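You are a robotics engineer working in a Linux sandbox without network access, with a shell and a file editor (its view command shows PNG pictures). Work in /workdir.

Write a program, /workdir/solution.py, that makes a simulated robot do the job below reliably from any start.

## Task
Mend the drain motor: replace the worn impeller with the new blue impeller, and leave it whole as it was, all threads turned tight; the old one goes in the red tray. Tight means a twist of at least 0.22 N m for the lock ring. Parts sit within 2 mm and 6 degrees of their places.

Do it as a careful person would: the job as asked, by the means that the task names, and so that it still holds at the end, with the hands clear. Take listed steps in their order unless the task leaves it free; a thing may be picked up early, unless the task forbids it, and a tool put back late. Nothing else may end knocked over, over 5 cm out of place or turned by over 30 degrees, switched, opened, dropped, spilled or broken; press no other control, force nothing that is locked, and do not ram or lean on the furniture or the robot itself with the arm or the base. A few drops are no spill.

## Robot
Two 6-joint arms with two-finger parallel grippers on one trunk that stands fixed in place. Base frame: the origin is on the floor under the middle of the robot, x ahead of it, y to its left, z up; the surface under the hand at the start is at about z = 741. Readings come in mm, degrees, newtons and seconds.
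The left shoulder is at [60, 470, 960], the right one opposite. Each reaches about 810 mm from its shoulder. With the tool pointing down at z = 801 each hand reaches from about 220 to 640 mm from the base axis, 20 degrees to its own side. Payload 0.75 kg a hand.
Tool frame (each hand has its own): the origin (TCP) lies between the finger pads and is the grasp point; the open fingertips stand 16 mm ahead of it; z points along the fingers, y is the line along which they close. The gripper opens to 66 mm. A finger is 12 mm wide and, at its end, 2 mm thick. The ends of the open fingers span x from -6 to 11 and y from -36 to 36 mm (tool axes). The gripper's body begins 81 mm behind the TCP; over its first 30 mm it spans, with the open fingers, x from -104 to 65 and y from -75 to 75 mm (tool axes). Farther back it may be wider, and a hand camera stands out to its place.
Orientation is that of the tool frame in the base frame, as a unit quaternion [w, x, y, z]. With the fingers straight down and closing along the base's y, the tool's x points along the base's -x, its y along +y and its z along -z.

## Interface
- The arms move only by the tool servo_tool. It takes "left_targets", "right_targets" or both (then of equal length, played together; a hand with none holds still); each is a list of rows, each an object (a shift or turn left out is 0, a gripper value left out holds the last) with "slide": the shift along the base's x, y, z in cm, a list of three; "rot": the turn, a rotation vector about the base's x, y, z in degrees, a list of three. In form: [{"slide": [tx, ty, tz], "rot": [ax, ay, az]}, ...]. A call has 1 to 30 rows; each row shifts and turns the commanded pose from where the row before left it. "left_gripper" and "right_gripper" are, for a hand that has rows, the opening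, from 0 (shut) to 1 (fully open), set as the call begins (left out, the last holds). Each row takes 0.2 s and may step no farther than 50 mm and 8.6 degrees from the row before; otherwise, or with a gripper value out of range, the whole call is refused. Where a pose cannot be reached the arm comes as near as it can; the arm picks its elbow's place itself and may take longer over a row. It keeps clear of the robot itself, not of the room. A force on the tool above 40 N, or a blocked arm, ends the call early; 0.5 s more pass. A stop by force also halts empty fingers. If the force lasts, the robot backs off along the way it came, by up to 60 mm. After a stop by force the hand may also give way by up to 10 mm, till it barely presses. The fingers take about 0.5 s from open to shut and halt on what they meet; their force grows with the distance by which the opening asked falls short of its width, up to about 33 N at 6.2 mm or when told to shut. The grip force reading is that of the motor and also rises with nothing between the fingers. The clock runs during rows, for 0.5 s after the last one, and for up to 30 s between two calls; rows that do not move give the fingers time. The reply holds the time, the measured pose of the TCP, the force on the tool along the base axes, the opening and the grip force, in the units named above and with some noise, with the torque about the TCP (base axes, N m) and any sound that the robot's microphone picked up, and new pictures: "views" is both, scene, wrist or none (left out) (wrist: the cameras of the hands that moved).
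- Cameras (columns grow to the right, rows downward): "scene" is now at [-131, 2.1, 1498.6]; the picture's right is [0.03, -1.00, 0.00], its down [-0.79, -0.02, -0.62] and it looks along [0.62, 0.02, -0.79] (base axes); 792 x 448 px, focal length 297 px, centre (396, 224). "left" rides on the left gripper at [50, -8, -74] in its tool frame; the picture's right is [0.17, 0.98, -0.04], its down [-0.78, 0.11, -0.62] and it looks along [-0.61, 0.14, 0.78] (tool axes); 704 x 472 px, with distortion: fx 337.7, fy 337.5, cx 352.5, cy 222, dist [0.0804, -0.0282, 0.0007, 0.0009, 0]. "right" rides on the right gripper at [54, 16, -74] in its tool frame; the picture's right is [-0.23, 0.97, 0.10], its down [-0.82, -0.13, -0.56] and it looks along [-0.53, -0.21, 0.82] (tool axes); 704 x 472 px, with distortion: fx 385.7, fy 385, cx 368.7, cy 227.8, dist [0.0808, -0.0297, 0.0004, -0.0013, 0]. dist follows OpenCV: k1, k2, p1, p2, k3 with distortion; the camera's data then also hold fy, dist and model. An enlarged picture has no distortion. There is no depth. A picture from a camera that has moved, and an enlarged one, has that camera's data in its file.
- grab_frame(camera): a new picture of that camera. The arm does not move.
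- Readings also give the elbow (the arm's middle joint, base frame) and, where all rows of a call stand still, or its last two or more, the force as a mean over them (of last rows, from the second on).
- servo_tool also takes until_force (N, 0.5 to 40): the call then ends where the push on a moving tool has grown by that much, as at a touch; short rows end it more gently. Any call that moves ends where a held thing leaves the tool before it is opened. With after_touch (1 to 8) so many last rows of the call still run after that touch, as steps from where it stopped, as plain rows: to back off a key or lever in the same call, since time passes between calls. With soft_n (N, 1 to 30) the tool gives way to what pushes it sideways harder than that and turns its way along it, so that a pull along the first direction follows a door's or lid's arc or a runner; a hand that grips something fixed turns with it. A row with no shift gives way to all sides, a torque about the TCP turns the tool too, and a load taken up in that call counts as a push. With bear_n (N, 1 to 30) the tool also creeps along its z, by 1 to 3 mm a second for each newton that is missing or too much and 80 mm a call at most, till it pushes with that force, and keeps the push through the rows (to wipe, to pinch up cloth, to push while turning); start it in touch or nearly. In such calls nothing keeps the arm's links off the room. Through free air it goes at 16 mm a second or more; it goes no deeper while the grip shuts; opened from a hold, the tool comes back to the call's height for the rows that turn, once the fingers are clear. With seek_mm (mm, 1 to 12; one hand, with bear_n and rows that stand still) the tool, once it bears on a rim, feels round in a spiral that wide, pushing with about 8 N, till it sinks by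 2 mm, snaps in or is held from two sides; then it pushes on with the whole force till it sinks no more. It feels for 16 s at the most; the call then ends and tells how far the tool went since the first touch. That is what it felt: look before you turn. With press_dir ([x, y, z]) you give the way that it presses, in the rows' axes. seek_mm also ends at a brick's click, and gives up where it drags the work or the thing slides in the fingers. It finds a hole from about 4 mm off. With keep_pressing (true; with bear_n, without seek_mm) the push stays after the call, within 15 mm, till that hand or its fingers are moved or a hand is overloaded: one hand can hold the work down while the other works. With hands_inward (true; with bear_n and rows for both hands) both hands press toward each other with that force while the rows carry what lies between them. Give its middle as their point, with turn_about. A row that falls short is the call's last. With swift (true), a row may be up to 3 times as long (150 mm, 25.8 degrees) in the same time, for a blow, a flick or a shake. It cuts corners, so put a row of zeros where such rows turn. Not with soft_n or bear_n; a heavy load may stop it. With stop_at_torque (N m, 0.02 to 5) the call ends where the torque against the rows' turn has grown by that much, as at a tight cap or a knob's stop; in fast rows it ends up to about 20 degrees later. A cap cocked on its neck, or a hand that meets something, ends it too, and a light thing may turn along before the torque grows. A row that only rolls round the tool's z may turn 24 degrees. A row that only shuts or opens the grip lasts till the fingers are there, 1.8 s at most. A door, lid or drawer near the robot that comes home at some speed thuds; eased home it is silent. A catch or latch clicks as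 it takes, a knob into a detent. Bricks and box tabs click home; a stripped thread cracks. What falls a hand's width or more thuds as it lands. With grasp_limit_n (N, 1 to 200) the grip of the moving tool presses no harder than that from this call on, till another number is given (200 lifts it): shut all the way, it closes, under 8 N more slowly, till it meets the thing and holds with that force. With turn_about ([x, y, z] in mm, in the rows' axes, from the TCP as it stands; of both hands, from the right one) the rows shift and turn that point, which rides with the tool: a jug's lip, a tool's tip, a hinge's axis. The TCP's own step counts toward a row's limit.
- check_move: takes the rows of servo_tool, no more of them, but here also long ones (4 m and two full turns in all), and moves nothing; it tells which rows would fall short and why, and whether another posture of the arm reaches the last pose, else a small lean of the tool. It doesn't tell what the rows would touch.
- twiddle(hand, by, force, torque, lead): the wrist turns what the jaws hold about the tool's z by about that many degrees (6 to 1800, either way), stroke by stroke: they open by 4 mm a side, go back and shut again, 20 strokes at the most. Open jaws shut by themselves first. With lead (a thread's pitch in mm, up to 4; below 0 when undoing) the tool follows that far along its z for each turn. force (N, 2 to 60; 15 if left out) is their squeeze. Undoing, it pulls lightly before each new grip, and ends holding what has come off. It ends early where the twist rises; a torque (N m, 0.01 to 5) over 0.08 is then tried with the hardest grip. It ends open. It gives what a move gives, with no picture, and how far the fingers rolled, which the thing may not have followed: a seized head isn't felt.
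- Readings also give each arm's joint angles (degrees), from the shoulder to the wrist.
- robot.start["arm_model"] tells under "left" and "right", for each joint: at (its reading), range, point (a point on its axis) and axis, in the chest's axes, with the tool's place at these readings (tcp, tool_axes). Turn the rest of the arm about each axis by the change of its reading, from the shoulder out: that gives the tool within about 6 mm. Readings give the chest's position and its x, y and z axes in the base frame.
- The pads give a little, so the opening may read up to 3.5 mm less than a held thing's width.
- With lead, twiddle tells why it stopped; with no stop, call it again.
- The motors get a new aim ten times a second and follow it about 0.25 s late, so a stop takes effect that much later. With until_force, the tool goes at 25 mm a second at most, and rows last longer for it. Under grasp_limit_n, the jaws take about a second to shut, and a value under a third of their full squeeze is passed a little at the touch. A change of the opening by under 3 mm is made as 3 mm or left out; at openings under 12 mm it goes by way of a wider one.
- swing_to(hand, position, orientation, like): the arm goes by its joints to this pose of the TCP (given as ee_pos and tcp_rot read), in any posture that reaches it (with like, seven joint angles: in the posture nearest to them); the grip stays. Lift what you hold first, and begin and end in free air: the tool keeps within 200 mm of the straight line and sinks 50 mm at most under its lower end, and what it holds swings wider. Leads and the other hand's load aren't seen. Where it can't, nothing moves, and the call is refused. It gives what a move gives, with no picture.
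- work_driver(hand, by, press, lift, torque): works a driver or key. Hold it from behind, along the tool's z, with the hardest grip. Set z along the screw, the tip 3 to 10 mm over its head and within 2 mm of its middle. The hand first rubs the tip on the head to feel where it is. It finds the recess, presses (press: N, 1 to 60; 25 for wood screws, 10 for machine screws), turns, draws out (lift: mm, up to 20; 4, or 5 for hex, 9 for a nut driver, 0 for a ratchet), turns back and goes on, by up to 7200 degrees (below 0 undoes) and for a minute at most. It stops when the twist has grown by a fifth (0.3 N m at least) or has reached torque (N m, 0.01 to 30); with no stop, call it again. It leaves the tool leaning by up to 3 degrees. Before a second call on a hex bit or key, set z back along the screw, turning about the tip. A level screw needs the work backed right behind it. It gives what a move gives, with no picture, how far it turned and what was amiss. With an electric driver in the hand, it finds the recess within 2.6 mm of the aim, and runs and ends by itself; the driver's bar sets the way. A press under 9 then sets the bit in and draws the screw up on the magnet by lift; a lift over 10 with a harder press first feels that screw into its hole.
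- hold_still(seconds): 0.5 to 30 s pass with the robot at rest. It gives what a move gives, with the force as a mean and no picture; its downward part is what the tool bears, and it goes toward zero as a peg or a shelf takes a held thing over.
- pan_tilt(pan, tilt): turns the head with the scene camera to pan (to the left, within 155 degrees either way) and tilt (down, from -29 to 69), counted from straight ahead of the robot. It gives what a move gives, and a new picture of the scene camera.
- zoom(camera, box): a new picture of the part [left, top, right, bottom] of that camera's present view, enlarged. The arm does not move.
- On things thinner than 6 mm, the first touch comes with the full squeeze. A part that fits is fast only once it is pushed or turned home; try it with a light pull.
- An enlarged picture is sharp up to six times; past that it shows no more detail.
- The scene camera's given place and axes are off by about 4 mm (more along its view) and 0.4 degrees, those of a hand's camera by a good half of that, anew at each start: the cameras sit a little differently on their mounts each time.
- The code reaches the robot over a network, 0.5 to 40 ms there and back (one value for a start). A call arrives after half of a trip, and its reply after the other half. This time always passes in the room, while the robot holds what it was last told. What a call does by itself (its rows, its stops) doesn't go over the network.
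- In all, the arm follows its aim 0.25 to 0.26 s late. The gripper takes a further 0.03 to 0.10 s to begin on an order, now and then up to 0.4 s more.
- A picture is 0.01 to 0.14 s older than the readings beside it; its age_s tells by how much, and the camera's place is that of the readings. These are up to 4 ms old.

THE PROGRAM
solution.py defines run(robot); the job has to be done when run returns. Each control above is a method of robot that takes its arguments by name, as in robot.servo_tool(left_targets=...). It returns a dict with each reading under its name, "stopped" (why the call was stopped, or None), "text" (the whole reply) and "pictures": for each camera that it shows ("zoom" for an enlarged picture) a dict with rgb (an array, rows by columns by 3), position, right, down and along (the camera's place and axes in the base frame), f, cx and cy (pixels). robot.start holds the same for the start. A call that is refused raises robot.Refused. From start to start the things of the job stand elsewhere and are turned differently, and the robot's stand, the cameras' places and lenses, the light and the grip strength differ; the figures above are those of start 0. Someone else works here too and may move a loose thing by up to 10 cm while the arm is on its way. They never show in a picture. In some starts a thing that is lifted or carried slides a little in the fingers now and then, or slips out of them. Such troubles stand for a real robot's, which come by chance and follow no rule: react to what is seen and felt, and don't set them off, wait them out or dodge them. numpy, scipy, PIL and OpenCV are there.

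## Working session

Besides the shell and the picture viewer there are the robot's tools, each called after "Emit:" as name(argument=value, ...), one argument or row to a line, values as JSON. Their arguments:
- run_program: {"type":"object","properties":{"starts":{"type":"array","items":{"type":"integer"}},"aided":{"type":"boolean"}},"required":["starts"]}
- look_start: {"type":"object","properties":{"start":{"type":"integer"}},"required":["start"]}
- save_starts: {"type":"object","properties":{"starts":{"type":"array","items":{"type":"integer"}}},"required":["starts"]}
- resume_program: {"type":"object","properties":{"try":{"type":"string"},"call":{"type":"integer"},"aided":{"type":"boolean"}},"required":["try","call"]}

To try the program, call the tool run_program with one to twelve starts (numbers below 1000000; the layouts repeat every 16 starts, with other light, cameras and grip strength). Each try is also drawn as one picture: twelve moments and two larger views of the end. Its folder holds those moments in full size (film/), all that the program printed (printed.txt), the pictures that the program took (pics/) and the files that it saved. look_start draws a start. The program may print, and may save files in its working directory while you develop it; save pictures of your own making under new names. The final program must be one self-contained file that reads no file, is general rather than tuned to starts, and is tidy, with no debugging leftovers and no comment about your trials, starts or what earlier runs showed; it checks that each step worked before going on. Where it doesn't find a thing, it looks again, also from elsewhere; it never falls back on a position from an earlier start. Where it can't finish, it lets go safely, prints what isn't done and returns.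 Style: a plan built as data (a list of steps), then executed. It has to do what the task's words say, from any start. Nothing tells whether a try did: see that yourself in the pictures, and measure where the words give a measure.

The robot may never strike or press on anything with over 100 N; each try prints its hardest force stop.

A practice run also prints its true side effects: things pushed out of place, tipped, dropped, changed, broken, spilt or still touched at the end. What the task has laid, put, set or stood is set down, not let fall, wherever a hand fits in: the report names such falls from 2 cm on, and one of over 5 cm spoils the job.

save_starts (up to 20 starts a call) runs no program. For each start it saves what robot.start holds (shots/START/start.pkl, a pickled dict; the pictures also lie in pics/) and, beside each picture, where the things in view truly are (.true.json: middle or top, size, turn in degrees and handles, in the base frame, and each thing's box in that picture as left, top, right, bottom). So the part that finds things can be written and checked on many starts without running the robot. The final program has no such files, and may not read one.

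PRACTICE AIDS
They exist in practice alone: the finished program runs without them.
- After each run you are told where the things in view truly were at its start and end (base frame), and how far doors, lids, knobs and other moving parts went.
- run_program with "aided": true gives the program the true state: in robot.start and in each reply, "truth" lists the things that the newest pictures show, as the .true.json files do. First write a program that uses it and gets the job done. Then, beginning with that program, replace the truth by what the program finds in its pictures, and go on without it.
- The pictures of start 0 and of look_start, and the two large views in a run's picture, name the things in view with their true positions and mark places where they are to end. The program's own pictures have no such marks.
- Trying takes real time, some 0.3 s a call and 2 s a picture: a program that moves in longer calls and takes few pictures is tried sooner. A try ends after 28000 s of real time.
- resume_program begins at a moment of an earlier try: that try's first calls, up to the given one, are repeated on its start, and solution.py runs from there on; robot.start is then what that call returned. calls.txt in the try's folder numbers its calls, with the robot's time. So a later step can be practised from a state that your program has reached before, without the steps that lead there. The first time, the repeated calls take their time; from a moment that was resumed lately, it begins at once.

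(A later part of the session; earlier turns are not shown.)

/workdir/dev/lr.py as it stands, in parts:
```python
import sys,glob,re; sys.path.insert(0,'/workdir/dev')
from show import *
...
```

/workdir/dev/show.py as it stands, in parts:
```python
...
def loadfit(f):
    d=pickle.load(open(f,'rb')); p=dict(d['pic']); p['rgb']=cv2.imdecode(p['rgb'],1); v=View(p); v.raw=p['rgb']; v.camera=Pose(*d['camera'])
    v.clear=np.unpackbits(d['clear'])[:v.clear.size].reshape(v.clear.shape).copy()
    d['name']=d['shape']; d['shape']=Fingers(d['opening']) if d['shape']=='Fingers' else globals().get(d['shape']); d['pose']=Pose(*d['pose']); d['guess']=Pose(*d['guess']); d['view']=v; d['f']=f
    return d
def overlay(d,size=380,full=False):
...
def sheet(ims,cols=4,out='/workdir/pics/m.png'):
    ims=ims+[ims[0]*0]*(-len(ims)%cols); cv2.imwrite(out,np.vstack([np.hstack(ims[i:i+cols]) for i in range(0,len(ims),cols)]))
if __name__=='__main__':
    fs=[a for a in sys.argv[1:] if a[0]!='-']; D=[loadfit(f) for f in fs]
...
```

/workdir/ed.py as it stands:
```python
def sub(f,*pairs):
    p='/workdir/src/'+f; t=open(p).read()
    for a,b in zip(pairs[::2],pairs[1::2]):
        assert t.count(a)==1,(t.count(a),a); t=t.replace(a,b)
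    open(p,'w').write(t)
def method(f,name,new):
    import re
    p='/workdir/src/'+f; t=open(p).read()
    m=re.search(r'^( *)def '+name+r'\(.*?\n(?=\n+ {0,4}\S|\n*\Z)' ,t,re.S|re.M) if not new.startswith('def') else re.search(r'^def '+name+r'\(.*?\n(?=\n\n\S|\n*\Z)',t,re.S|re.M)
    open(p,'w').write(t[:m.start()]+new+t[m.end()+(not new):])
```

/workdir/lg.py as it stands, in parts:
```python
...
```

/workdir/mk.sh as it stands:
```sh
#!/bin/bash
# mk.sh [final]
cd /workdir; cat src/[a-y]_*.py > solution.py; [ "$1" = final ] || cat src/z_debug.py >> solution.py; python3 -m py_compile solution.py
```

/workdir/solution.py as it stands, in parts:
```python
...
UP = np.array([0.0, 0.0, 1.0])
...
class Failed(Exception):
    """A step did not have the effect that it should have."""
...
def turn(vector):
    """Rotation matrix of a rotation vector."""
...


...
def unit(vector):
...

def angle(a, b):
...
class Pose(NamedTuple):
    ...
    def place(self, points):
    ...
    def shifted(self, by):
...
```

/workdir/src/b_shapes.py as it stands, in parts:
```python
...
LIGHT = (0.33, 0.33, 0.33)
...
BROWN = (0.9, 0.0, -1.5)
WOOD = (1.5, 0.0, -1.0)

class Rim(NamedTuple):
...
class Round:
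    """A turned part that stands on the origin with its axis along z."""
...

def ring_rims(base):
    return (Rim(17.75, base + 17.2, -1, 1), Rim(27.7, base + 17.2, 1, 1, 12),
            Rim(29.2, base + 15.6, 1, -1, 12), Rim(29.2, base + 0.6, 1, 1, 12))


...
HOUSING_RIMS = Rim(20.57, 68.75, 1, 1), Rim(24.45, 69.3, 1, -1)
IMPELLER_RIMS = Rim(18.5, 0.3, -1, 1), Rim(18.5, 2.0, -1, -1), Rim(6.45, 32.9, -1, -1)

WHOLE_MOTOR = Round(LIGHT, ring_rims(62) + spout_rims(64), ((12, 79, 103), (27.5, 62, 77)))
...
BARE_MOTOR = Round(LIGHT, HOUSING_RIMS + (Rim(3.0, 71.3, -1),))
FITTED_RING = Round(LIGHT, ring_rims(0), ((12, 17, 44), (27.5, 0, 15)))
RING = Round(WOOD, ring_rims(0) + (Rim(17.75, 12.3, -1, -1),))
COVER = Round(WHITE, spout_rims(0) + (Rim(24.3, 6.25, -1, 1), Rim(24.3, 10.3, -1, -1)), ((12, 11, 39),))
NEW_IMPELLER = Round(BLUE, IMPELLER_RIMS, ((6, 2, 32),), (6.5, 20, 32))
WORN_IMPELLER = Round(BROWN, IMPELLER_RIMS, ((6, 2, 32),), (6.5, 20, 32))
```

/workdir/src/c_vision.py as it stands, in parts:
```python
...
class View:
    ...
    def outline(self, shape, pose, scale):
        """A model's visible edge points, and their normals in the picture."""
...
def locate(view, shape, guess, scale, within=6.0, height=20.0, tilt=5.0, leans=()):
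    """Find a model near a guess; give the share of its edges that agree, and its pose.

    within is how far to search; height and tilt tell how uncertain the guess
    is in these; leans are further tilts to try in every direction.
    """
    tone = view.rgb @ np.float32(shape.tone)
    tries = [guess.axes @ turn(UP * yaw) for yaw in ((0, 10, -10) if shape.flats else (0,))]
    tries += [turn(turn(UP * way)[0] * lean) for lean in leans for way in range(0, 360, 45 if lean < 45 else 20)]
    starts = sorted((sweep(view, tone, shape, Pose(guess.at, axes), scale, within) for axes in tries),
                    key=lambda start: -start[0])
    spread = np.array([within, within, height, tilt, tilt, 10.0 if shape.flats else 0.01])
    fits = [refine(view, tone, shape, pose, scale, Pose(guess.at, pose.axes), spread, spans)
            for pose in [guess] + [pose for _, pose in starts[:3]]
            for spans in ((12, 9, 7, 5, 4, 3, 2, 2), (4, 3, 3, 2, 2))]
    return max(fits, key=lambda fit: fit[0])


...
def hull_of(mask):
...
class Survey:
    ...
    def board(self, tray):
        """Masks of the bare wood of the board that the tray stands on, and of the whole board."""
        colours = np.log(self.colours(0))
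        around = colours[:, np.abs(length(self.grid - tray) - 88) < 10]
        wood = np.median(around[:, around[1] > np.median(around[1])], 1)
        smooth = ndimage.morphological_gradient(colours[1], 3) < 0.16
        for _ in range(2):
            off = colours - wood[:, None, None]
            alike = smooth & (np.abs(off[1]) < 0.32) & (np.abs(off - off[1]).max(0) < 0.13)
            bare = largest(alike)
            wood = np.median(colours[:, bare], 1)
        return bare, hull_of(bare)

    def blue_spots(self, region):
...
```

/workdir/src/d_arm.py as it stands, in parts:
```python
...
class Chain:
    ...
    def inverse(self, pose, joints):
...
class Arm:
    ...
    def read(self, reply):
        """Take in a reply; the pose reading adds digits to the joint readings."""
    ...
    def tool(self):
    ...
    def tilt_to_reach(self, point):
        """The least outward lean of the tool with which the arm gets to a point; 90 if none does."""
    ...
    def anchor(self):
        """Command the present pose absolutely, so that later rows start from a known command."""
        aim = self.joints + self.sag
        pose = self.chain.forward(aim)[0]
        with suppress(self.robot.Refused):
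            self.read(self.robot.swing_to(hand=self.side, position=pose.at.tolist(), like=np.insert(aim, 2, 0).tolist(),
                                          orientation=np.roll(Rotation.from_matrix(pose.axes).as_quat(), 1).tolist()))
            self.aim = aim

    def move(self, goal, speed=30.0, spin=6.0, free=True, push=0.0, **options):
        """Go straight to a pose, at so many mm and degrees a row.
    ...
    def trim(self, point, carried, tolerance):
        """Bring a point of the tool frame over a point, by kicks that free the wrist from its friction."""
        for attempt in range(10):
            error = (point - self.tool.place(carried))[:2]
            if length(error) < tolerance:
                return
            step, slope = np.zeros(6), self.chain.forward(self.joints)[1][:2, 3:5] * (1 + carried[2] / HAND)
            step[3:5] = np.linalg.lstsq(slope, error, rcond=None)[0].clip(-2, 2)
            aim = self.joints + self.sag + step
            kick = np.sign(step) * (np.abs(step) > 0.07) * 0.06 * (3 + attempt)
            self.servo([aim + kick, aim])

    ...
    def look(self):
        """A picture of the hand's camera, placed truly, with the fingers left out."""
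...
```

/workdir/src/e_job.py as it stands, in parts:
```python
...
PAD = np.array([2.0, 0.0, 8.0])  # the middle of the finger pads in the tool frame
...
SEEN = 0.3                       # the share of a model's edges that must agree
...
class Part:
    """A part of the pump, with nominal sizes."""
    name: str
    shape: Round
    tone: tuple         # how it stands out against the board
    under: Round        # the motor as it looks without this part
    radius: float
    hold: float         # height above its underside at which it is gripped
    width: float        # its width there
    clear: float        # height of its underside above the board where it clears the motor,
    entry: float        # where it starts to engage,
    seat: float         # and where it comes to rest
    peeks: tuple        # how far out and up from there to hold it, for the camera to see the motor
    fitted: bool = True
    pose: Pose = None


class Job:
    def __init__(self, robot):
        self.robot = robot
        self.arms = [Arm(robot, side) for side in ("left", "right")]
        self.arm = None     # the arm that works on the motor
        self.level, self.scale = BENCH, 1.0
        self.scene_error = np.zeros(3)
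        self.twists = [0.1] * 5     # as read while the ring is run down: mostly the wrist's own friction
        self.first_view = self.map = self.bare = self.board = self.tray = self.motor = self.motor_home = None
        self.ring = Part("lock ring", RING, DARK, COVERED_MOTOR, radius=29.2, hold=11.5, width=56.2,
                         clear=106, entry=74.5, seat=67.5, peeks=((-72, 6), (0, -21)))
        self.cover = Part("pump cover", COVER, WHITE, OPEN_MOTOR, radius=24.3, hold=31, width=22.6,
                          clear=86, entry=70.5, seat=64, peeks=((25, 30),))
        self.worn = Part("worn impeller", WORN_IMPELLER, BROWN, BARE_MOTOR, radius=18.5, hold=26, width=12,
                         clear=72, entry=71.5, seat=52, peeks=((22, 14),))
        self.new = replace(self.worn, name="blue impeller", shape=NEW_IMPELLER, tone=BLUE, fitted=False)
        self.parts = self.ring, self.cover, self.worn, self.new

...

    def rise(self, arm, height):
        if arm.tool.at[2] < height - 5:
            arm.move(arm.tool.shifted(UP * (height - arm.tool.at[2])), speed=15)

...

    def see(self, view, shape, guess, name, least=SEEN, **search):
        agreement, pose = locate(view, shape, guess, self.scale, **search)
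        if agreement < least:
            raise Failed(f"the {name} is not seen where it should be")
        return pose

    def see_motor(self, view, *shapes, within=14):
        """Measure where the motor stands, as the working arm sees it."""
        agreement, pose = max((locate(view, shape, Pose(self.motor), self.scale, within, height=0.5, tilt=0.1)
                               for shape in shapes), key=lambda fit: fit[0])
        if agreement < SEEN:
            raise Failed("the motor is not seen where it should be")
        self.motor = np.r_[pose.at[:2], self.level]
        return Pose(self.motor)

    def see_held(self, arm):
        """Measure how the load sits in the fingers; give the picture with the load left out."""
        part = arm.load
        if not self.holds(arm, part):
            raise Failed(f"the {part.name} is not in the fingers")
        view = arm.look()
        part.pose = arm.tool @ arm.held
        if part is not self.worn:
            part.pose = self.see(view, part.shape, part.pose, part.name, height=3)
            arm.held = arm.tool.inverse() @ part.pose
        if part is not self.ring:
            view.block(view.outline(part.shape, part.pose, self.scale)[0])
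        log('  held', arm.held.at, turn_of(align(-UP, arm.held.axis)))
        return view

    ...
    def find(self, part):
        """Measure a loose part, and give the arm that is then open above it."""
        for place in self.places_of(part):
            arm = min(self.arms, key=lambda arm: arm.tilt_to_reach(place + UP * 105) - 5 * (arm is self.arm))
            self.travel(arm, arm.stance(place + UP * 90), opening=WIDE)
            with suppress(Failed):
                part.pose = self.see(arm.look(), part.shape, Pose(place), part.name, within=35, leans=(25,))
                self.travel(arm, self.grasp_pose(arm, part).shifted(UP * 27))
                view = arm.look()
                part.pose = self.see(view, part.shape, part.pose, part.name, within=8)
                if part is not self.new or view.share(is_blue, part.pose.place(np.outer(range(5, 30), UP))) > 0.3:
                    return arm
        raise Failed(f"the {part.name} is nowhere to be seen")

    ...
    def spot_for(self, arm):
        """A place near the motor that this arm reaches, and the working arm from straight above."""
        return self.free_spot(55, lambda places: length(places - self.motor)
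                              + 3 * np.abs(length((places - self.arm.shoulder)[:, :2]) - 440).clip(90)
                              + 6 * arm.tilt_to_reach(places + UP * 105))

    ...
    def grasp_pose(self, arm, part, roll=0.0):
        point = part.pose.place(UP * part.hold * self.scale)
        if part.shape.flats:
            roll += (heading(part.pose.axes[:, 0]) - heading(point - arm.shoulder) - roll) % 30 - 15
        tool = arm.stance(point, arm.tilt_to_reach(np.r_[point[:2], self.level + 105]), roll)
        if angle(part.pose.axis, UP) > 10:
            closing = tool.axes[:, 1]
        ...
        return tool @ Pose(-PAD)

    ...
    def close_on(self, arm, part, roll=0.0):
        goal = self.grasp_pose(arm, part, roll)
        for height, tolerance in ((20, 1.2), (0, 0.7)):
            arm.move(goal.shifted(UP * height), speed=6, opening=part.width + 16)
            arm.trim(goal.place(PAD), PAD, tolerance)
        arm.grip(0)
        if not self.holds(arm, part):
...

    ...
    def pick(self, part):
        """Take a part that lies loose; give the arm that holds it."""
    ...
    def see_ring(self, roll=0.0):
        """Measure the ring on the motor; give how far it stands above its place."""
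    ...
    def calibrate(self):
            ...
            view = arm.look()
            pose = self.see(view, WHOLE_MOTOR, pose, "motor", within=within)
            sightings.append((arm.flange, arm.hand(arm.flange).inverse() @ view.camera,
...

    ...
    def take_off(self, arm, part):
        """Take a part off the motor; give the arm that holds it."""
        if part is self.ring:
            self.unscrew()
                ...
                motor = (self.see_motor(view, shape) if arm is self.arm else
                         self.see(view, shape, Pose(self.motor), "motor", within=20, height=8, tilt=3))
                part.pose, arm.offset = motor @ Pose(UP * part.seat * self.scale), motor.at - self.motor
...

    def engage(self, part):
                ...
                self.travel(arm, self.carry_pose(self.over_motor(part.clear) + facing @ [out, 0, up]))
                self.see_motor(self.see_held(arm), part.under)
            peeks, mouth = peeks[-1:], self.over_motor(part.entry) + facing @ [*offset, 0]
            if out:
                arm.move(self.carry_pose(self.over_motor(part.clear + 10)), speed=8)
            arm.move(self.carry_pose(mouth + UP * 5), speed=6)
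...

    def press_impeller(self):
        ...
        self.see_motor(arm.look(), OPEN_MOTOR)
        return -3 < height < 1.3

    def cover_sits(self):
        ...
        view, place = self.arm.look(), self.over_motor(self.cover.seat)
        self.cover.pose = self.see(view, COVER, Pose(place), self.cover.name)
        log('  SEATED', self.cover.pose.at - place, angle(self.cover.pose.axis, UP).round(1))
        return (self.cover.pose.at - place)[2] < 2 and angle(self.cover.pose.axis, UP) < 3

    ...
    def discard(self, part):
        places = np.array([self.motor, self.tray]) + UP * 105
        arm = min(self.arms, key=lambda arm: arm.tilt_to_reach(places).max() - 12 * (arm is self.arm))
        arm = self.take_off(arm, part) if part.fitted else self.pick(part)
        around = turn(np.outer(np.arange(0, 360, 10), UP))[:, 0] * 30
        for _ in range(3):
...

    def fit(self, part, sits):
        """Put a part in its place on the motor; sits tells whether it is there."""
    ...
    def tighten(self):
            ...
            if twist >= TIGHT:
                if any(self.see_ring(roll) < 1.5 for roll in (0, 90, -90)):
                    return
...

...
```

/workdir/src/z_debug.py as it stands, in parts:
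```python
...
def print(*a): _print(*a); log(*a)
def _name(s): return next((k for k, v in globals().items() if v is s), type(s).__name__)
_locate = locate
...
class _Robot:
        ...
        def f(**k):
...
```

```bash
cd /workdir && cat > dev/hi.py <<'EOF'
import sys,glob,re; sys.path.insert(0,'/workdir/dev')
from show import *
from multiprocessing import Pool
from dataclasses import replace
I=IMPELLER_RIMS
X2=replace(NEW_IMPELLER,rims=I+I[2:])
V={'base':(NEW_IMPELLER,{}),'x2':(X2,{}),'lean':(NEW_IMPELLER,dict(leans=(7,))),'x2lean':(X2,dict(leans=(7,))),'x2t':(X2,dict(tilt=15))}
def one(f):
    d=loadfit(f); T=d['truth']; o=[]
    if 'height' not in d['k']: return
    n=int(f.split('/')[-1][:3]); side=[m[2] for m in re.finditer(r'(?m)^(\d+) +move \w+ (\w)',open(f.split('fits/')[0]+'log.txt').read()) if int(m[1])<=n][-1]
    if side!='lr'['039_' in f]: return
    for k,(s,kw) in V.items():
        q,p=locate(d['view'],s,d['guess'],d['scale'],*d['a'],**d['k'],**kw)
        r=[]
        for a in (5,-5,10,-10):
            piv=Pose(UP*26); g=d['guess']; y=g.axes.T@d['view'].camera.axes[:,0]; y[2]=0
            q2,p2=locate(d['view'],s,g@piv@Pose(np.zeros(3),turn(unit(y)*a))@piv.inverse(),d['scale'],*d['a'],**d['k'],**kw)
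            r.append(angle(p2.axis,p.axis))
        o.append([q,angle(p.axis,UP)-T['blue impeller'][2],T['blue impeller'][2],*r])
    return o
if __name__=='__main__':
    fs=sorted(f for r in ('037','038','039','040') for f in glob.glob(f'/workdir/runs/{r}_*/fits/*NEW_IMPELLER.pkl') if 't42' not in f)
    R=Pool().map(one,fs); fs=[f for f,r in zip(fs,R) if r]; A=np.array([r for r in R if r])
    for i,k in enumerate(V):
        a=A[:,i]; print(k,len(a),'q',np.percentile(a[:,0],[0,5,50]),'tilt',np.percentile(a[:,1],[0,5,50,95,100]),'miss',(a[:,3:]>1.5).sum(0))
    b=np.argsort(-(np.abs(A[:,3,1])+A[:,3,3:].mean(1)))[:8]
    for i in b: print(fs[i][14:-17],A[i,3])
    ims=[]
    for i in b:
        d=loadfit(fs[i]); d['q'],d['pose']=locate(d['view'],X2,d['guess'],d['scale'],*d['a'],**d['k'],leans=(7,)); ims.append(overlay(d,300))
    sheet(ims)
EOF
OMP_NUM_THREADS=1 python3 dev/hi.py
```

```text
base 60 q [0.54 0.56 0.66] tilt [-3.11 -1.75 -0.03  1.57  2.31] miss [ 5  2  8 12]
x2 60 q [0.49 0.54 0.67] tilt [-2.53 -1.38 -0.09  1.64  2.28] miss [0 1 4 7]
lean 60 q [0.53 0.56 0.69] tilt [-3.11 -1.42 -0.08  1.6   2.31] miss [7 6 5 6]
x2lean 60 q [0.51 0.59 0.7 ] tilt [-2.53 -1.36 -0.07  1.52  1.89] miss [3 2 5 4]
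x2t 60 q [0.53 0.57 0.67] tilt [-2.49 -1.39 -0.01  1.6   2.29] miss [1 2 1 4]
040_start39/fits/191_031 [ 0.58 -2.53 31.    0.6   0.88  0.18  3.53]
040_start35/fits/205_034 [0.7  0.57 0.   2.36 2.74 1.98 2.76]
040_start36/fits/196_031 [0.51 1.89 2.   1.71 0.09 1.73 0.95]
040_start34/fits/223_037 [ 0.61 -0.99  2.    0.55  4.75  0.39  0.6 ]
040_start32/fits/231_036 [0.71 1.82 0.   0.43 0.73 0.22 0.25]
040_start35/fits/219_037 [ 0.67 -1.17  2.    1.    0.64  0.54  0.73]
040_start37/fits/235_037 [0.69 0.12 1.   2.26 0.75 3.11 0.95]
037_start11/fits/225_036 [0.73 1.01 1.   0.64 1.12 0.33 1.04]
```

View /workdir/pics/m.png

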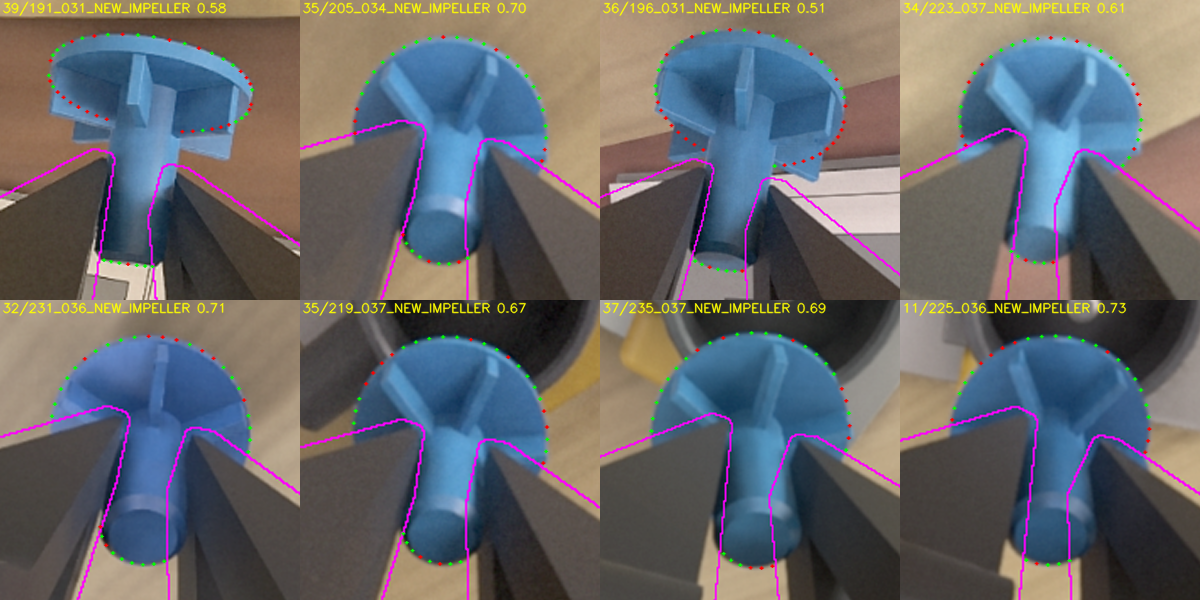

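```bash
cd /workdir && ./lg.py 40 39 176 215 -v 'Fingers|trim' | cut -c1-200
```

```text
== 39
177 move stand_aside l [330 441.8 1000] at [331.6 443.1 1007.7] F -3 w 28.1
181 move travel l [548 48 893.5] at [548 48.7 888.2] F -1 w 28.1
182 move travel l [548 48 837.5] at [548.7 47.8 839.2] F 2 w 65.9
183 fit 29 NEW_IMPELLER .47 [552.1 49.7 747.4] d [4.1 1.7 -0] tilt [4.4 28.2]
184 move travel l [564.3 50 804.6] at [563.3 50.5 802] F 2 w 65.9
185 fit 30 NEW_IMPELLER .48 [550.2 48.5 746.4] d [-2 -1.2 -1] tilt [4.5 29.3]
186 move close_on l [562.7 48.7 796.4] at [560.8 50.9 791.4] F 2 w 28.1
188 move close_on l [562.7 48.7 776.4] at [562.9 48.4 777.5] F 2 w 28.1 |190 blue [559 50 782] -22 31
190 move pick l [563 48.4 797.6] at [563.6 48.1 793.3] F -4 w 11.2
191 fit 31 NEW_IMPELLER .54 [550.7 48 762.9] d [-0 -.2 .8] tilt [3.8 28.1]
191 held [21.4 .1 25.1] [-.2 46.9 0] |192 blue [558 50 878] -22 31
192 move rise l [563.6 48.1 893.5] at [562.7 48.3 889.3] F -4 w 11.2 |193 blue [558 49 880] -22 31 |194 blue [330 166 889] -28 33
194 move travel l [331.3 161.3 893.5] at [333.7 160.2 901.9] F -1 w 11.2 |195 blue [329 167 804] -27 34
195 move travel l [331.3 161.3 815] at [332.5 160.7 816.5] F 2 w 11.2 |196 blue [330 167 789] -27 34
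196 move set_down l [332.5 160.7 800.5] at [332.8 160.9 801.3] F 2 w 11.2 |197 blue [330 167 786] -27 34
197 move set_down l [332.8 160.9 798.3] at [332.8 160.4 798.5] F 2 w 11.2 |198 blue [330 167 783] -27 34
198 move set_down l [332.8 160.9 795.3] at [333 160.4 795.9] F 2 w 11.2 |199 blue [330 167 780] -27 34
199 move set_down l [332.8 160.9 792.3] at [332.9 160.3 792.9] F 2 w 11.2 |200 blue [330 167 777] -27 34
200 move set_down l [332.8 160.9 789.3] at [332.4 160.7 789.6] F 3 w 11.2
201 move set_down l [332.8 160.9 786.3] at [332.5 160.7 789.4] F 10 w 11.2 |202 blue [331 166 777] -26 38
202 move set_down l [333.1 161 783.3] at [334.3 159 789.5] F 16 w 11.2 |203 blue [331 165 777] -26 38 |204 blue [322 176 770] -31 0
205 move let_go l [334.6 158.9 821.5] at [334.2 158.4 823.4] F -3 w 28.1
206 move rise l [334.2 158.4 849.4] at [333.7 158.7 849.9] F -4 w 28.1
207 move travel l [325.3 169.3 849.4] at [325.8 168.9 848.9] F 1 w 65.9
208 fit 32 NEW_IMPELLER .59 [323.1 174.8 747.8] d [-2.2 5.5 -11.6] tilt [.3 .9]
209 move travel l [324.8 173.1 808.1] at [323.8 172.8 808.1] F 2 w 65.9
210 fit 33 NEW_IMPELLER .58 [322.9 174.4 748.1] d [-.2 -.4 .3] tilt [-.7 -.6]
211 move close_on l [323.9 173.2 801.4] at [324.1 173.8 801] F 1 w 28.1
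212 move close_on l [323.9 173.2 781.4] at [324.4 172.9 781.3] F 2 w 28.1 |213 blue [322 175 770] -31 0 |214 blue [322 175 789] -31 0
214 move pick l [324.6 172.6 801.1] at [324.5 172.2 800.5] F -4 w 11.2
215 fit 34 NEW_IMPELLER .81 [322.9 174.1 767.6] d [.2 .1 .1] tilt [-.8 -.5]
215 held [2.4 .2 32.9] [0 -1 0]
```

```bash
cd /workdir && cat > /tmp/e4.py <<'EOF'
from ed import *
sub('b_shapes.py',
"WOOD = (1.5, 0.0, -1.0)","WOOD = (1.2, 0.4, -0.4)",
"""IMPELLER_RIMS = Rim(18.5, 0.3, -1, 1), Rim(18.5, 2.0, -1, -1), Rim(6.45, 32.9, -1, -1)
""",
"""IMPELLER_RIMS = (Rim(18.5, 0.3, -1, 1), Rim(18.5, 2.0, -1, -1)) + 2 * (Rim(6.45, 32.9, -1, -1),)
""",
"""def ring_rims(base):
    return (Rim(17.75, base + 17.2, -1, 1), Rim(27.7, base + 17.2, 1, 1, 12),
""",
"""def ring_rims(base, bore=-1):
    return (Rim(17.75, base + 17.2, bore, 1), Rim(27.7, base + 17.2, 1, 1, 12),
""",
"""FITTED_RING = Round(LIGHT, ring_rims(0), ((12, 17, 44), (27.5, 0, 15)))
RING = Round(WOOD, ring_rims(0) + (Rim(17.75, 12.3, -1, -1),))
""", "",
"""WORN_IMPELLER = Round(BROWN, IMPELLER_RIMS, ((6, 2, 32),), (6.5, 20, 32))
""",
"""WORN_IMPELLER = Round(BROWN, IMPELLER_RIMS, ((6, 2, 32),), (6.5, 20, 32))

# The ring has two looks: its bore may be lit or lie in shadow.
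FITTED_RING = [Round(WOOD, ring_rims(0, bore), ((12, 17, 44), (27.5, 0, 15))) for bore in (-1, 1)]
LOOSE_RING = [Round(WOOD, ring_rims(0) + (Rim(17.75, 12.3, -1, -1),)),
              Round(LIGHT, ring_rims(0, 1) + (Rim(17.75, 17.2, 1, -1),))]
""")
sub('c_vision.py',
"""        return bare, hull_of(bare)
""","""        return ndimage.binary_closing(bare, iterations=3), hull_of(bare)
""",
"range(0, 360, 45 if lean < 45 else 20)","range(0, 360, 45)")
sub('e_job.py',
"""    shape: Round
""","""    looks: list         # its edge models
""",
'Part("lock ring", RING,','Part("lock ring", LOOSE_RING,',
'Part("pump cover", COVER,','Part("pump cover", [COVER],',
'Part("worn impeller", WORN_IMPELLER,','Part("worn impeller", [WORN_IMPELLER],',
'shape=NEW_IMPELLER','looks=[NEW_IMPELLER]',
"""    def see(self, view, shape, guess, name, least=SEEN, **search):
        agreement, pose = locate(view, shape, guess, self.scale, **search)
""","""    def see(self, view, looks, guess, name, least=SEEN, **search):
        agreement, pose = max((locate(view, look, guess, self.scale, **search) for look in looks), key=lambda fit: fit[0])
""",
"""    def see_motor(self, view, *shapes, within=14):""","""    def see_motor(self, view, *looks, within=14):""",
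"""        agreement, pose = max((locate(view, shape, Pose(self.motor), self.scale, within, height=0.5, tilt=0.1)
                               for shape in shapes), key=lambda fit: fit[0])
        if agreement < SEEN:
            raise Failed("the motor is not seen where it should be")
""","""        pose = self.see(view, looks, Pose(self.motor), "motor", within=within, height=0.5, tilt=0.1)
""",
"self.see(view, part.shape, part.pose, part.name, height=3)","self.see(view, part.looks, part.pose, part.name, height=3, tilt=12)",
"view.outline(part.shape,","view.outline(part.looks[0],",
"self.see(arm.look(), part.shape,","self.see(arm.look(), part.looks,",
"self.see(view, part.shape, part.pose, part.name, within=8)","self.see(view, part.looks, part.pose, part.name, within=8)",
"if part.shape.flats:","if part is self.ring:",
"self.see(view, WHOLE_MOTOR, pose","self.see(view, [WHOLE_MOTOR], pose",
"""self.see(view, shape, Pose(self.motor), "motor", within=20""","""self.see(view, [shape], Pose(self.motor), "motor", within=20""",
"self.see(view, COVER, Pose(place)","self.see(view, [COVER], Pose(place)",
"""            arm = min(self.arms, key=lambda arm: arm.tilt_to_reach(place + UP * 105) - 5 * (arm is self.arm))
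""","""            arm = self.arm_for([place], lean=28 if part.pose else 15)
""",
"""        places = np.array([self.motor, self.tray]) + UP * 105
        arm = min(self.arms, key=lambda arm: arm.tilt_to_reach(places).max() - 12 * (arm is self.arm))
        arm = self.take_off(arm, part) if part.fitted else self.pick(part)
""","""        arm = self.take_off(self.arm_for([self.motor, self.tray], lean=28), part) if part.fitted else self.pick(part)
""",
"""    def rise(self, arm, height):
""","""    def arm_for(self, places, lean):
        \"\"\"The working arm if it gets to all the places with at most that lean, else the arm that leans less.\"\"\"
        leans = {arm: arm.tilt_to_reach(places + UP * 105).max() for arm in self.arms}
        return self.arm if leans[self.arm] <= max(lean, min(leans.values()) + 6) else min(leans, key=leans.get)

    def rise(self, arm, height):
""",
"+ 6 * arm.tilt_to_reach(places + UP * 105))","+ (60 if arm is self.arm else 6) * arm.tilt_to_reach(places + UP * 105))",
"""                self.see_motor(self.see_held(arm), part.under)
""","""                self.see_motor(self.see_held(arm), part.under)
                if angle(arm.held.axis, -UP) > 9:
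                    raise Failed(f"the {part.name} has tipped in the fingers")
""",
"return -3 < height < 1.3","return -3 < height < 2",
"self.see_ring(roll) < 1.5","self.see_ring(roll) < 2.5",
"(self.cover.pose.at - place)[2] < 2 and","(self.cover.pose.at - place)[2] < 2.5 and")
sub('z_debug.py',"if v is s)","if v is s or type(v) is list and any(x is s for x in v))")
EOF
PYTHONPATH=. python3 /tmp/e4.py && ./mk.sh && sed -i "s/globals().get(d\['shape'\]); d\['pose'\]/globals().get(d['shape']); d['shape']=d['shape'][0] if type(d['shape']) is list else d['shape']; d['pose']/" dev/show.py
```

```text
(no output)
```

Emit:
run_program(
  starts=[42,44],
  aided=true,
)

```text
start 42: the program ran to its end; ended at 1096 s after 657 calls; force stops 0; side effects: none; picture: runs/041_start42/film.png
truly, at the start (base frame, mm): drain motor middle [446.0, 67.0, 785.0], turned -96.0 degrees; blue impeller middle [554.0, -214.0, 766.0], turned 103.0 degrees; pump cover middle [446.0, 67.0, 832.0], turned -96.0 degrees; lock ring middle [446.0, 67.0, 818.0], turned -96.0 degrees; scrap top [385.0, -178.0, 753.0], turned 63.0 degrees; red tray middle [385.0, -178.0, 760.0], turned 63.0 degrees; drain motor parts board middle [485.0, -6.0, 749.0], turned -103.0 degrees
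truly, at the end (base frame, mm): drain motor middle [443.0, 66.0, 785.0], turned -95.0 degrees; blue impeller middle [443.0, 66.0, 817.0], turned 141.0 degrees; pump cover middle [443.0, 66.0, 832.0], turned -93.0 degrees; lock ring middle [443.0, 66.0, 818.0], turned 47.0 degrees; worn impeller middle [391.0, -171.0, 770.0], turned -112.0 degrees; scrap top [385.0, -177.0, 753.0], turned 63.0 degrees; red tray middle [385.0, -177.0, 760.0], turned 63.0 degrees
Trouble in 'unscrew the lock ring and set it aside': the fingers missed the lock ring
The drain motor is mended.

start 44: the program ran to its end; ended at 1104 s after 655 calls; force stops 0; side effects: none; picture: runs/041_start44/film.png
truly, at the start (base frame, mm): drain motor middle [425.0, 3.0, 783.0], turned -89.0 degrees; blue impeller middle [471.0, -170.0, 765.0], turned 171.0 degrees; pump cover middle [425.0, 3.0, 830.0], turned -89.0 degrees; lock ring middle [425.0, 3.0, 816.0], turned -89.0 degrees; scrap top [370.0, -128.0, 753.0], turned -32.0 degrees; drain motor parts board middle [384.0, 4.0, 748.0], turned -92.0 degrees; red tray middle [370.0, -128.0, 760.0], turned -32.0 degrees; drain motor leaflet middle [666.0, -31.0, 871.0], turned -95.0 degrees
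truly, at the end (base frame, mm): drain motor middle [422.0, 6.0, 783.0], turned -91.0 degrees; blue impeller middle [422.0, 5.0, 815.0], turned -149.0 degrees; pump cover middle [422.0, 5.0, 830.0], turned -114.0 degrees; lock ring middle [422.0, 6.0, 816.0], turned 81.0 degrees; worn impeller middle [374.0, -122.0, 769.0], turned -81.0 degrees; scrap top [370.0, -128.0, 753.0], turned -32.0 degrees; red tray middle [370.0, -128.0, 760.0], turned -32.0 degrees
The drain motor is mended.
```

```bash
cd /workdir && n=$(grep Trouble runs/041_start42/log.txt | cut -d' ' -f1); ./lg.py 41 42 $((n-22)) $((n+6)) -v 'Fingers' | cut -c1-200
```

```text
== 42
26 move stand_aside l [330 441.8 1000] at [331.4 443 1008.9] F 1 w 66.1
28 fit 13 WHOLE_MOTOR .69 [444 61.3 752.8] d [-.5 -2.5 -.2] tilt [-.3 -.7]
30 TRAY [381.3 -176.6 752.9] [-.5 -2.5 -.2]
30 STEP unscrew the lock ring and set it aside
32 move travel l [442.6 64.6 900.2] at [442.8 66.2 902.8] F -1 w 66.1
34 move travel l [442.6 64.6 865.1] at [442.2 66.1 862.9] F 2 w 66.1
35 fit 15 COVERED_MOTOR .81 [444.4 63.4 752.9] d [-0 -.4 -.1] tilt [0 0]
35 fit 16 FITTED_RING .64 [444.3 63.4 813.5] d [-.1 0 -.3] tilt [-0 -.1]
35 fit 17 FITTED_RING .40 [444.3 63.4 813.5] d [-.2 0 -.3] tilt [-.1 0]
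35 RING height 61.7
36 move close_on l [442.4 64.1 852.8] at [440.3 64.8 850.5] F 1 w 66.1
37 trim 1 [-2.1 .7 17.7] [.6 -.4 17.8]
38 move close_on l [442.4 64.1 832.8] at [443.8 62.1 833.9] F 2 w 66.1
46 trim 8 [1.4 -2 1.1] [.1 -.3 11.8] |47 motor [447 67 785] -96 0 |47 cover [447 67 832] -96 0 |47 ring [447 67 818] -96 0 |47 worn [447 67 817] -96 0
47 Trouble in 'unscrew the lock ring and set it aside': the fingers missed the lock ring
47 STEP free the hands and look again
52 move rise l [448.1 63.2 902.9] at [448.1 63.7 892.8] F -3 w 46.7
```

```bash
cd /workdir && ./lg.py 41 42 8 56 -g ' J ' | cut -c1-160; for r in 037 040 041; do grep -h ' trim ' runs/${r}_*/log.txt | grep -v ' J ' | tr -d '[]' | awk '{d=$9-$6; if (d>1.5||d<-1.5) print $0; n[$3]++} END {for (k in n) printf "%s:%s ", k, n[k]; print ""}'; done
```

```text
== 42
8 J move dq [4141 6458 -7648 29 1263] lag [33 -93 3 2 -59 -8] sag [-22 -65 -56 2 0] dp [151.6 -373.9 -89.6]
9 J move dq [12 3 79 -28 -27] lag [30 -223 43 17 -51 16] sag [-16 -104 -16 1 -11] dp [-1.9 -.2 -4.4]
11 J move dq [-193 -106 819 18 -751] lag [-35 -188 -72 10 19 -27] sag [-13 -144 -5 4 -17] dp [-4.9 18.2 -32.3]
13 J move dq [-1 -2 -48 1 83] lag [-33 -209 -78 9 -13 -19] sag [-8 -141 -45 4 -10] dp [-.8 .1 2.8]
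14 J move dq [51 -644 1179 0 -593] lag [5 -222 -21 9 -25 -4] sag [-7 -150 -50 4 -11] dp [-22.4 -4.9 .7]
16 J move dq [-5 -163 -407 -1 586] lag [10 -213 -89 10 -11 -5] sag [-15 -160 -47 4 -13] dp [-.7 .5 36.2]
17 J move dq [-35 1006 -1944 12 776] lag [-15 -139 58 0 -99 -36] sag [-13 -159 -54 4 -13] dp [37.9 3.3 4.7]
19 J move dq [47 -339 1400 -19 -978] lag [17 -196 -53 11 23 14] sag [-6 -177 -14 3 -26] dp [-11.7 -.8 -39.9]
22 J move dq [-16 323 -644 0 312] lag [26 -198 -24 11 4 -18] sag [-8 -162 -34 4 -19] dp [5.8 2.7 1.8]
24 J move dq [-3 -4 -195 13 257] lag [30 -236 -99 -1 27 -13] sag [-7 -158 -32 5 -15] dp [-1.3 -.1 10.7]
26 J move dq [-4063 -6639 7447 -67 -1034] lag [-11 -106 20 3 -19 49] sag [-6 -175 -57 3 -9] dp [-360.4 179.7 112.5]
32 J move dq [4064 6283 -6853 19 721] lag [30 -32 -115 12 16 19] sag [1 -125 -31 4 -12] dp [148 -364.4 -107.3]
34 J move dq [0 199 398 -8 -552] lag [36 -46 -79 9 11 -56] sag [2 -95 -55 4 -9] dp [-.3 -.5 -40]
36 J move dq [19 51 142 7 -205] lag [25 -17 -157 2 53 17] sag [4 -92 -78 4 -4] dp [-.4 -2.2 -12.3]
37 J trim dq [0 0 -1 -37 -72] lag [1 -77 -116 10 22 -4] sag [1 -76 -118 3 4] dp [2.6 1.2 .1]
38 J move dq [0 163 16 16 -171] lag [-21 -30 -83 19 38 -38] sag [1 -76 -118 3 4] dp [1.7 -.5 -16.7]
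39 J trim dq [2 2 -40 3 99] lag [-3 -80 -67 -8 -22 -10] sag [0 -78 -108 5 9] dp [-1.5 -.4 1.8]
40 J trim dq [0 1 -56 -1 51] lag [0 -79 -51 -13 -17 -6] sag [0 -78 -108 5 9] dp [.9 0 2.7]
41 J trim dq [-3 35 -101 -21 91] lag [2 -114 -6 7 -32 -6] sag [0 -78 -108 5 9] dp [.9 1.1 1.7]
42 J trim dq [2 2 -3 17 35] lag [-2 -80 -104 0 46 -5] sag [0 -78 -108 5 9] dp [-1.1 -.8 -.1]
43 J trim dq [0 11 -55 -27 73] lag [0 -89 -53 20 -23 -8] sag [0 -78 -108 5 9] dp [-.2 1 1.7]
44 J trim dq [-1 16 -66 18 83] lag [1 -94 -41 3 -40 -4] sag [0 -78 -108 5 9] dp [-.1 -.4 1.8]
45 J trim dq [0 0 -2 -1 -3] lag [0 -78 -105 10 40 -6] sag [0 -78 -108 5 9] dp [.2 0 .1]
46 J trim dq [1 1 -23 3 55] lag [-2 -80 -85 5 -11 -6] sag [0 -78 -108 5 9] dp [-.9 -.3 1]
47 J grip dq [-18 -12 -15 17 -10] lag [16 -67 -69 -12 0 3] sag [0 -78 -108 5 9] dp [1.3 1.3 2]
48 J relax dq [0 28 -51 0 47] lag [0 -106 -56 6 -37 -6] sag [0 -78 -108 5 9] dp [.2 0 -.1]
49 J grip dq [-21 -7 9 -11 -81] lag [20 -99 -65 17 44 -5] sag [0 -78 -108 5 9] dp [2.5 2.5 .2]
50 J relax dq [0 -9 1 0 9] lag [11 -56 -37 0 -14 8] sag [11 -66 -35 0 -4] dp [-.5 -0 .3]
51 J grip dq [-1 -2 4 -1 2] lag [13 -54 -42 1 -17 9] sag [11 -66 -35 0 -4] dp [-.3 -.1 -.1]
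52 J move dq [-2 -120 -658 1 861] lag [23 -232 -115 17 26 -31] sag [0 -78 -108 5 9] dp [-.3 .3 46]
55 J move dq [-3982 -6626 7361 1 -1029] lag [-62 -81 -23 25 5 7] sag [0 -128 -105 5 12] dp [-353 176.2 116]
29   trim 2  3.8 -3.3  5.5 -0.2  0.3 -1.6
66   trim 2  0.7 -0.7  1.1  0.3 -0.2  3.3
186   trim 1 -2.2 -3.8 10.5  0.1  0.9 14.3
64   trim 5 -0.5 -0.8  0.2 -0.5  0.4 -3.6
160   trim 5  0.3 -1.5 -1.7 -0.3 -0.4  0.5
231   trim 1  0.8  0.9 21.9  0.4  0.8 19.1
244   trim 1 -0.8  0.6  5.   0.2 -0.2  3. 
303   trim 4  0.8 -2.   7.3  0.2 -0.2  1.4
316   trim 6  1.1 -0.5  7.8 -0.2 -0.3  5. 
353   trim 2 -0.2 -0.6  5.1  0.  -0.3  2.7
490   trim 5 -0.1 -1.4  1.8  0.1 -0.  -0.5
298   trim 6 -0.5 -0.3  5.4  0.1 -0.1  2.9
538   trim 2 0.4 0.8 1.7  0.5 -0.1 -0.2
603   trim 8  0.7  1.3 -3.9  0.4 -0.5 -6.9
76   trim 5  0.  -0.8  0.9 0.1 0.4 2.6
157   trim 2 1.6 0.3 3.9 -0.1 -0.4  1.2
0:118 1:77 2:30 3:12 4:9 5:8 6:5 8:4 9:1 10:11 
221   trim 2  0.4 -0.7  1.8  0.1 -0.4  3.9
318   trim 2 -0.6 -0.5  4.5  0.1 -0.4  2.2
64   trim 2  0.7 -0.3  0.8  0.3 -0.6  3.2
231   trim 10  0.9 -0.6  3.9 1.  1.3 5.8
193   trim 1  1.4 -1.3  5.2 0.3 0.2 3.6
63   trim 10 -0.6  0.6  0.6  0.3  0.6 -1.4
199   trim 1  1.8 -2.  19.4  1.1 -0.3 21. 
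294   trim 4 -0.3 -1.   7.5 -0.1 -0.1 11.1
63   trim 2 -1.8  0.6 17.4  0.8 -0.4 15.8
167   trim 2  1.3 -0.1  1.1  0.1 -0.2 -0.7
235   trim 4 -0.8 -0.1  4.9  0.3 -0.2  9.1
197   trim 5 -2.1 -1.9 -3.3  0.4 -0.1 -6.3
343   trim 3 -0.8 -0.5  5.1  0.  -0.4  3.5
54   trim 3  0.8 -0.3  0.4 -0.5  0.2 -1.7
141   trim 2 -1.9  3.5 16.9 -0.8  0.3 19.3
183   trim 9 -2.5 -0.7 -2.3 -0.3  0.1  1.3
552   trim 3  1.   1.3 20.8  0.1  0.5 25.7
634   trim 7 1.4 1.9 1.9  0.4  0.2 -6. 
722   trim 2  1.4  0.6 19.4  0.1  0.1 21.1
825   trim 4 -0.1  1.   3.9 0.1 0.5 2. 
0:190 1:131 2:45 3:18 4:11 5:12 6:11 7:6 8:1 9:2 10:6 
46   trim 8  1.4 -2.   1.1  0.1 -0.3 11.8
81   trim 3 -0.4 -1.2  0.9  0.4 -0.4  4.4
93   trim 2  0.6 -1.5 19.4  0.4  0.6 17. 
368   trim 7 -0.7  0.2  5.6  0.  -0.1  1. 
388   trim 2  2.3 -1.2 21.6  0.4  0.2 25.2
161   trim 3  1.5 -1.2  3.9 -0.4  0.1  5.5
574   trim 5 -0.7  0.8 -1.7  0.  -0.1 -3.9
0:25 1:27 2:9 3:5 4:2 5:1 7:1 8:2 10:2 
```

```bash
cd /workdir && cat > /tmp/e5.py <<'EOF'
from ed import *
sub('d_arm.py',
"""        for attempt in range(10):
            error = (point""","""        aim = self.joints + self.sag
        for attempt in range(10):
            error = (point""",
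"""            aim = self.joints + self.sag + step
""","""            aim = np.r_[aim[:3], (self.joints + self.sag + step)[3:]]
""")
sub('e_job.py',
"""        for height, tolerance in ((20, 1.2), (0, 0.7)):
            arm.move(goal.shifted(UP * height), speed=6, opening=part.width + 16)
            arm.trim(goal.place(PAD), PAD, tolerance)
""","""        for height, tolerance in ((20, 1.2), (0, 0.7), (0, 0.7)):
            arm.move(goal.shifted(UP * height), speed=6, opening=part.width + 16)
            arm.trim(goal.place(PAD), PAD, tolerance)
            if abs(arm.tool.at[2] - goal.at[2]) < 3:
                break
""")
EOF
PYTHONPATH=. python3 /tmp/e5.py && ./mk.sh
```

```text
(no output)
```

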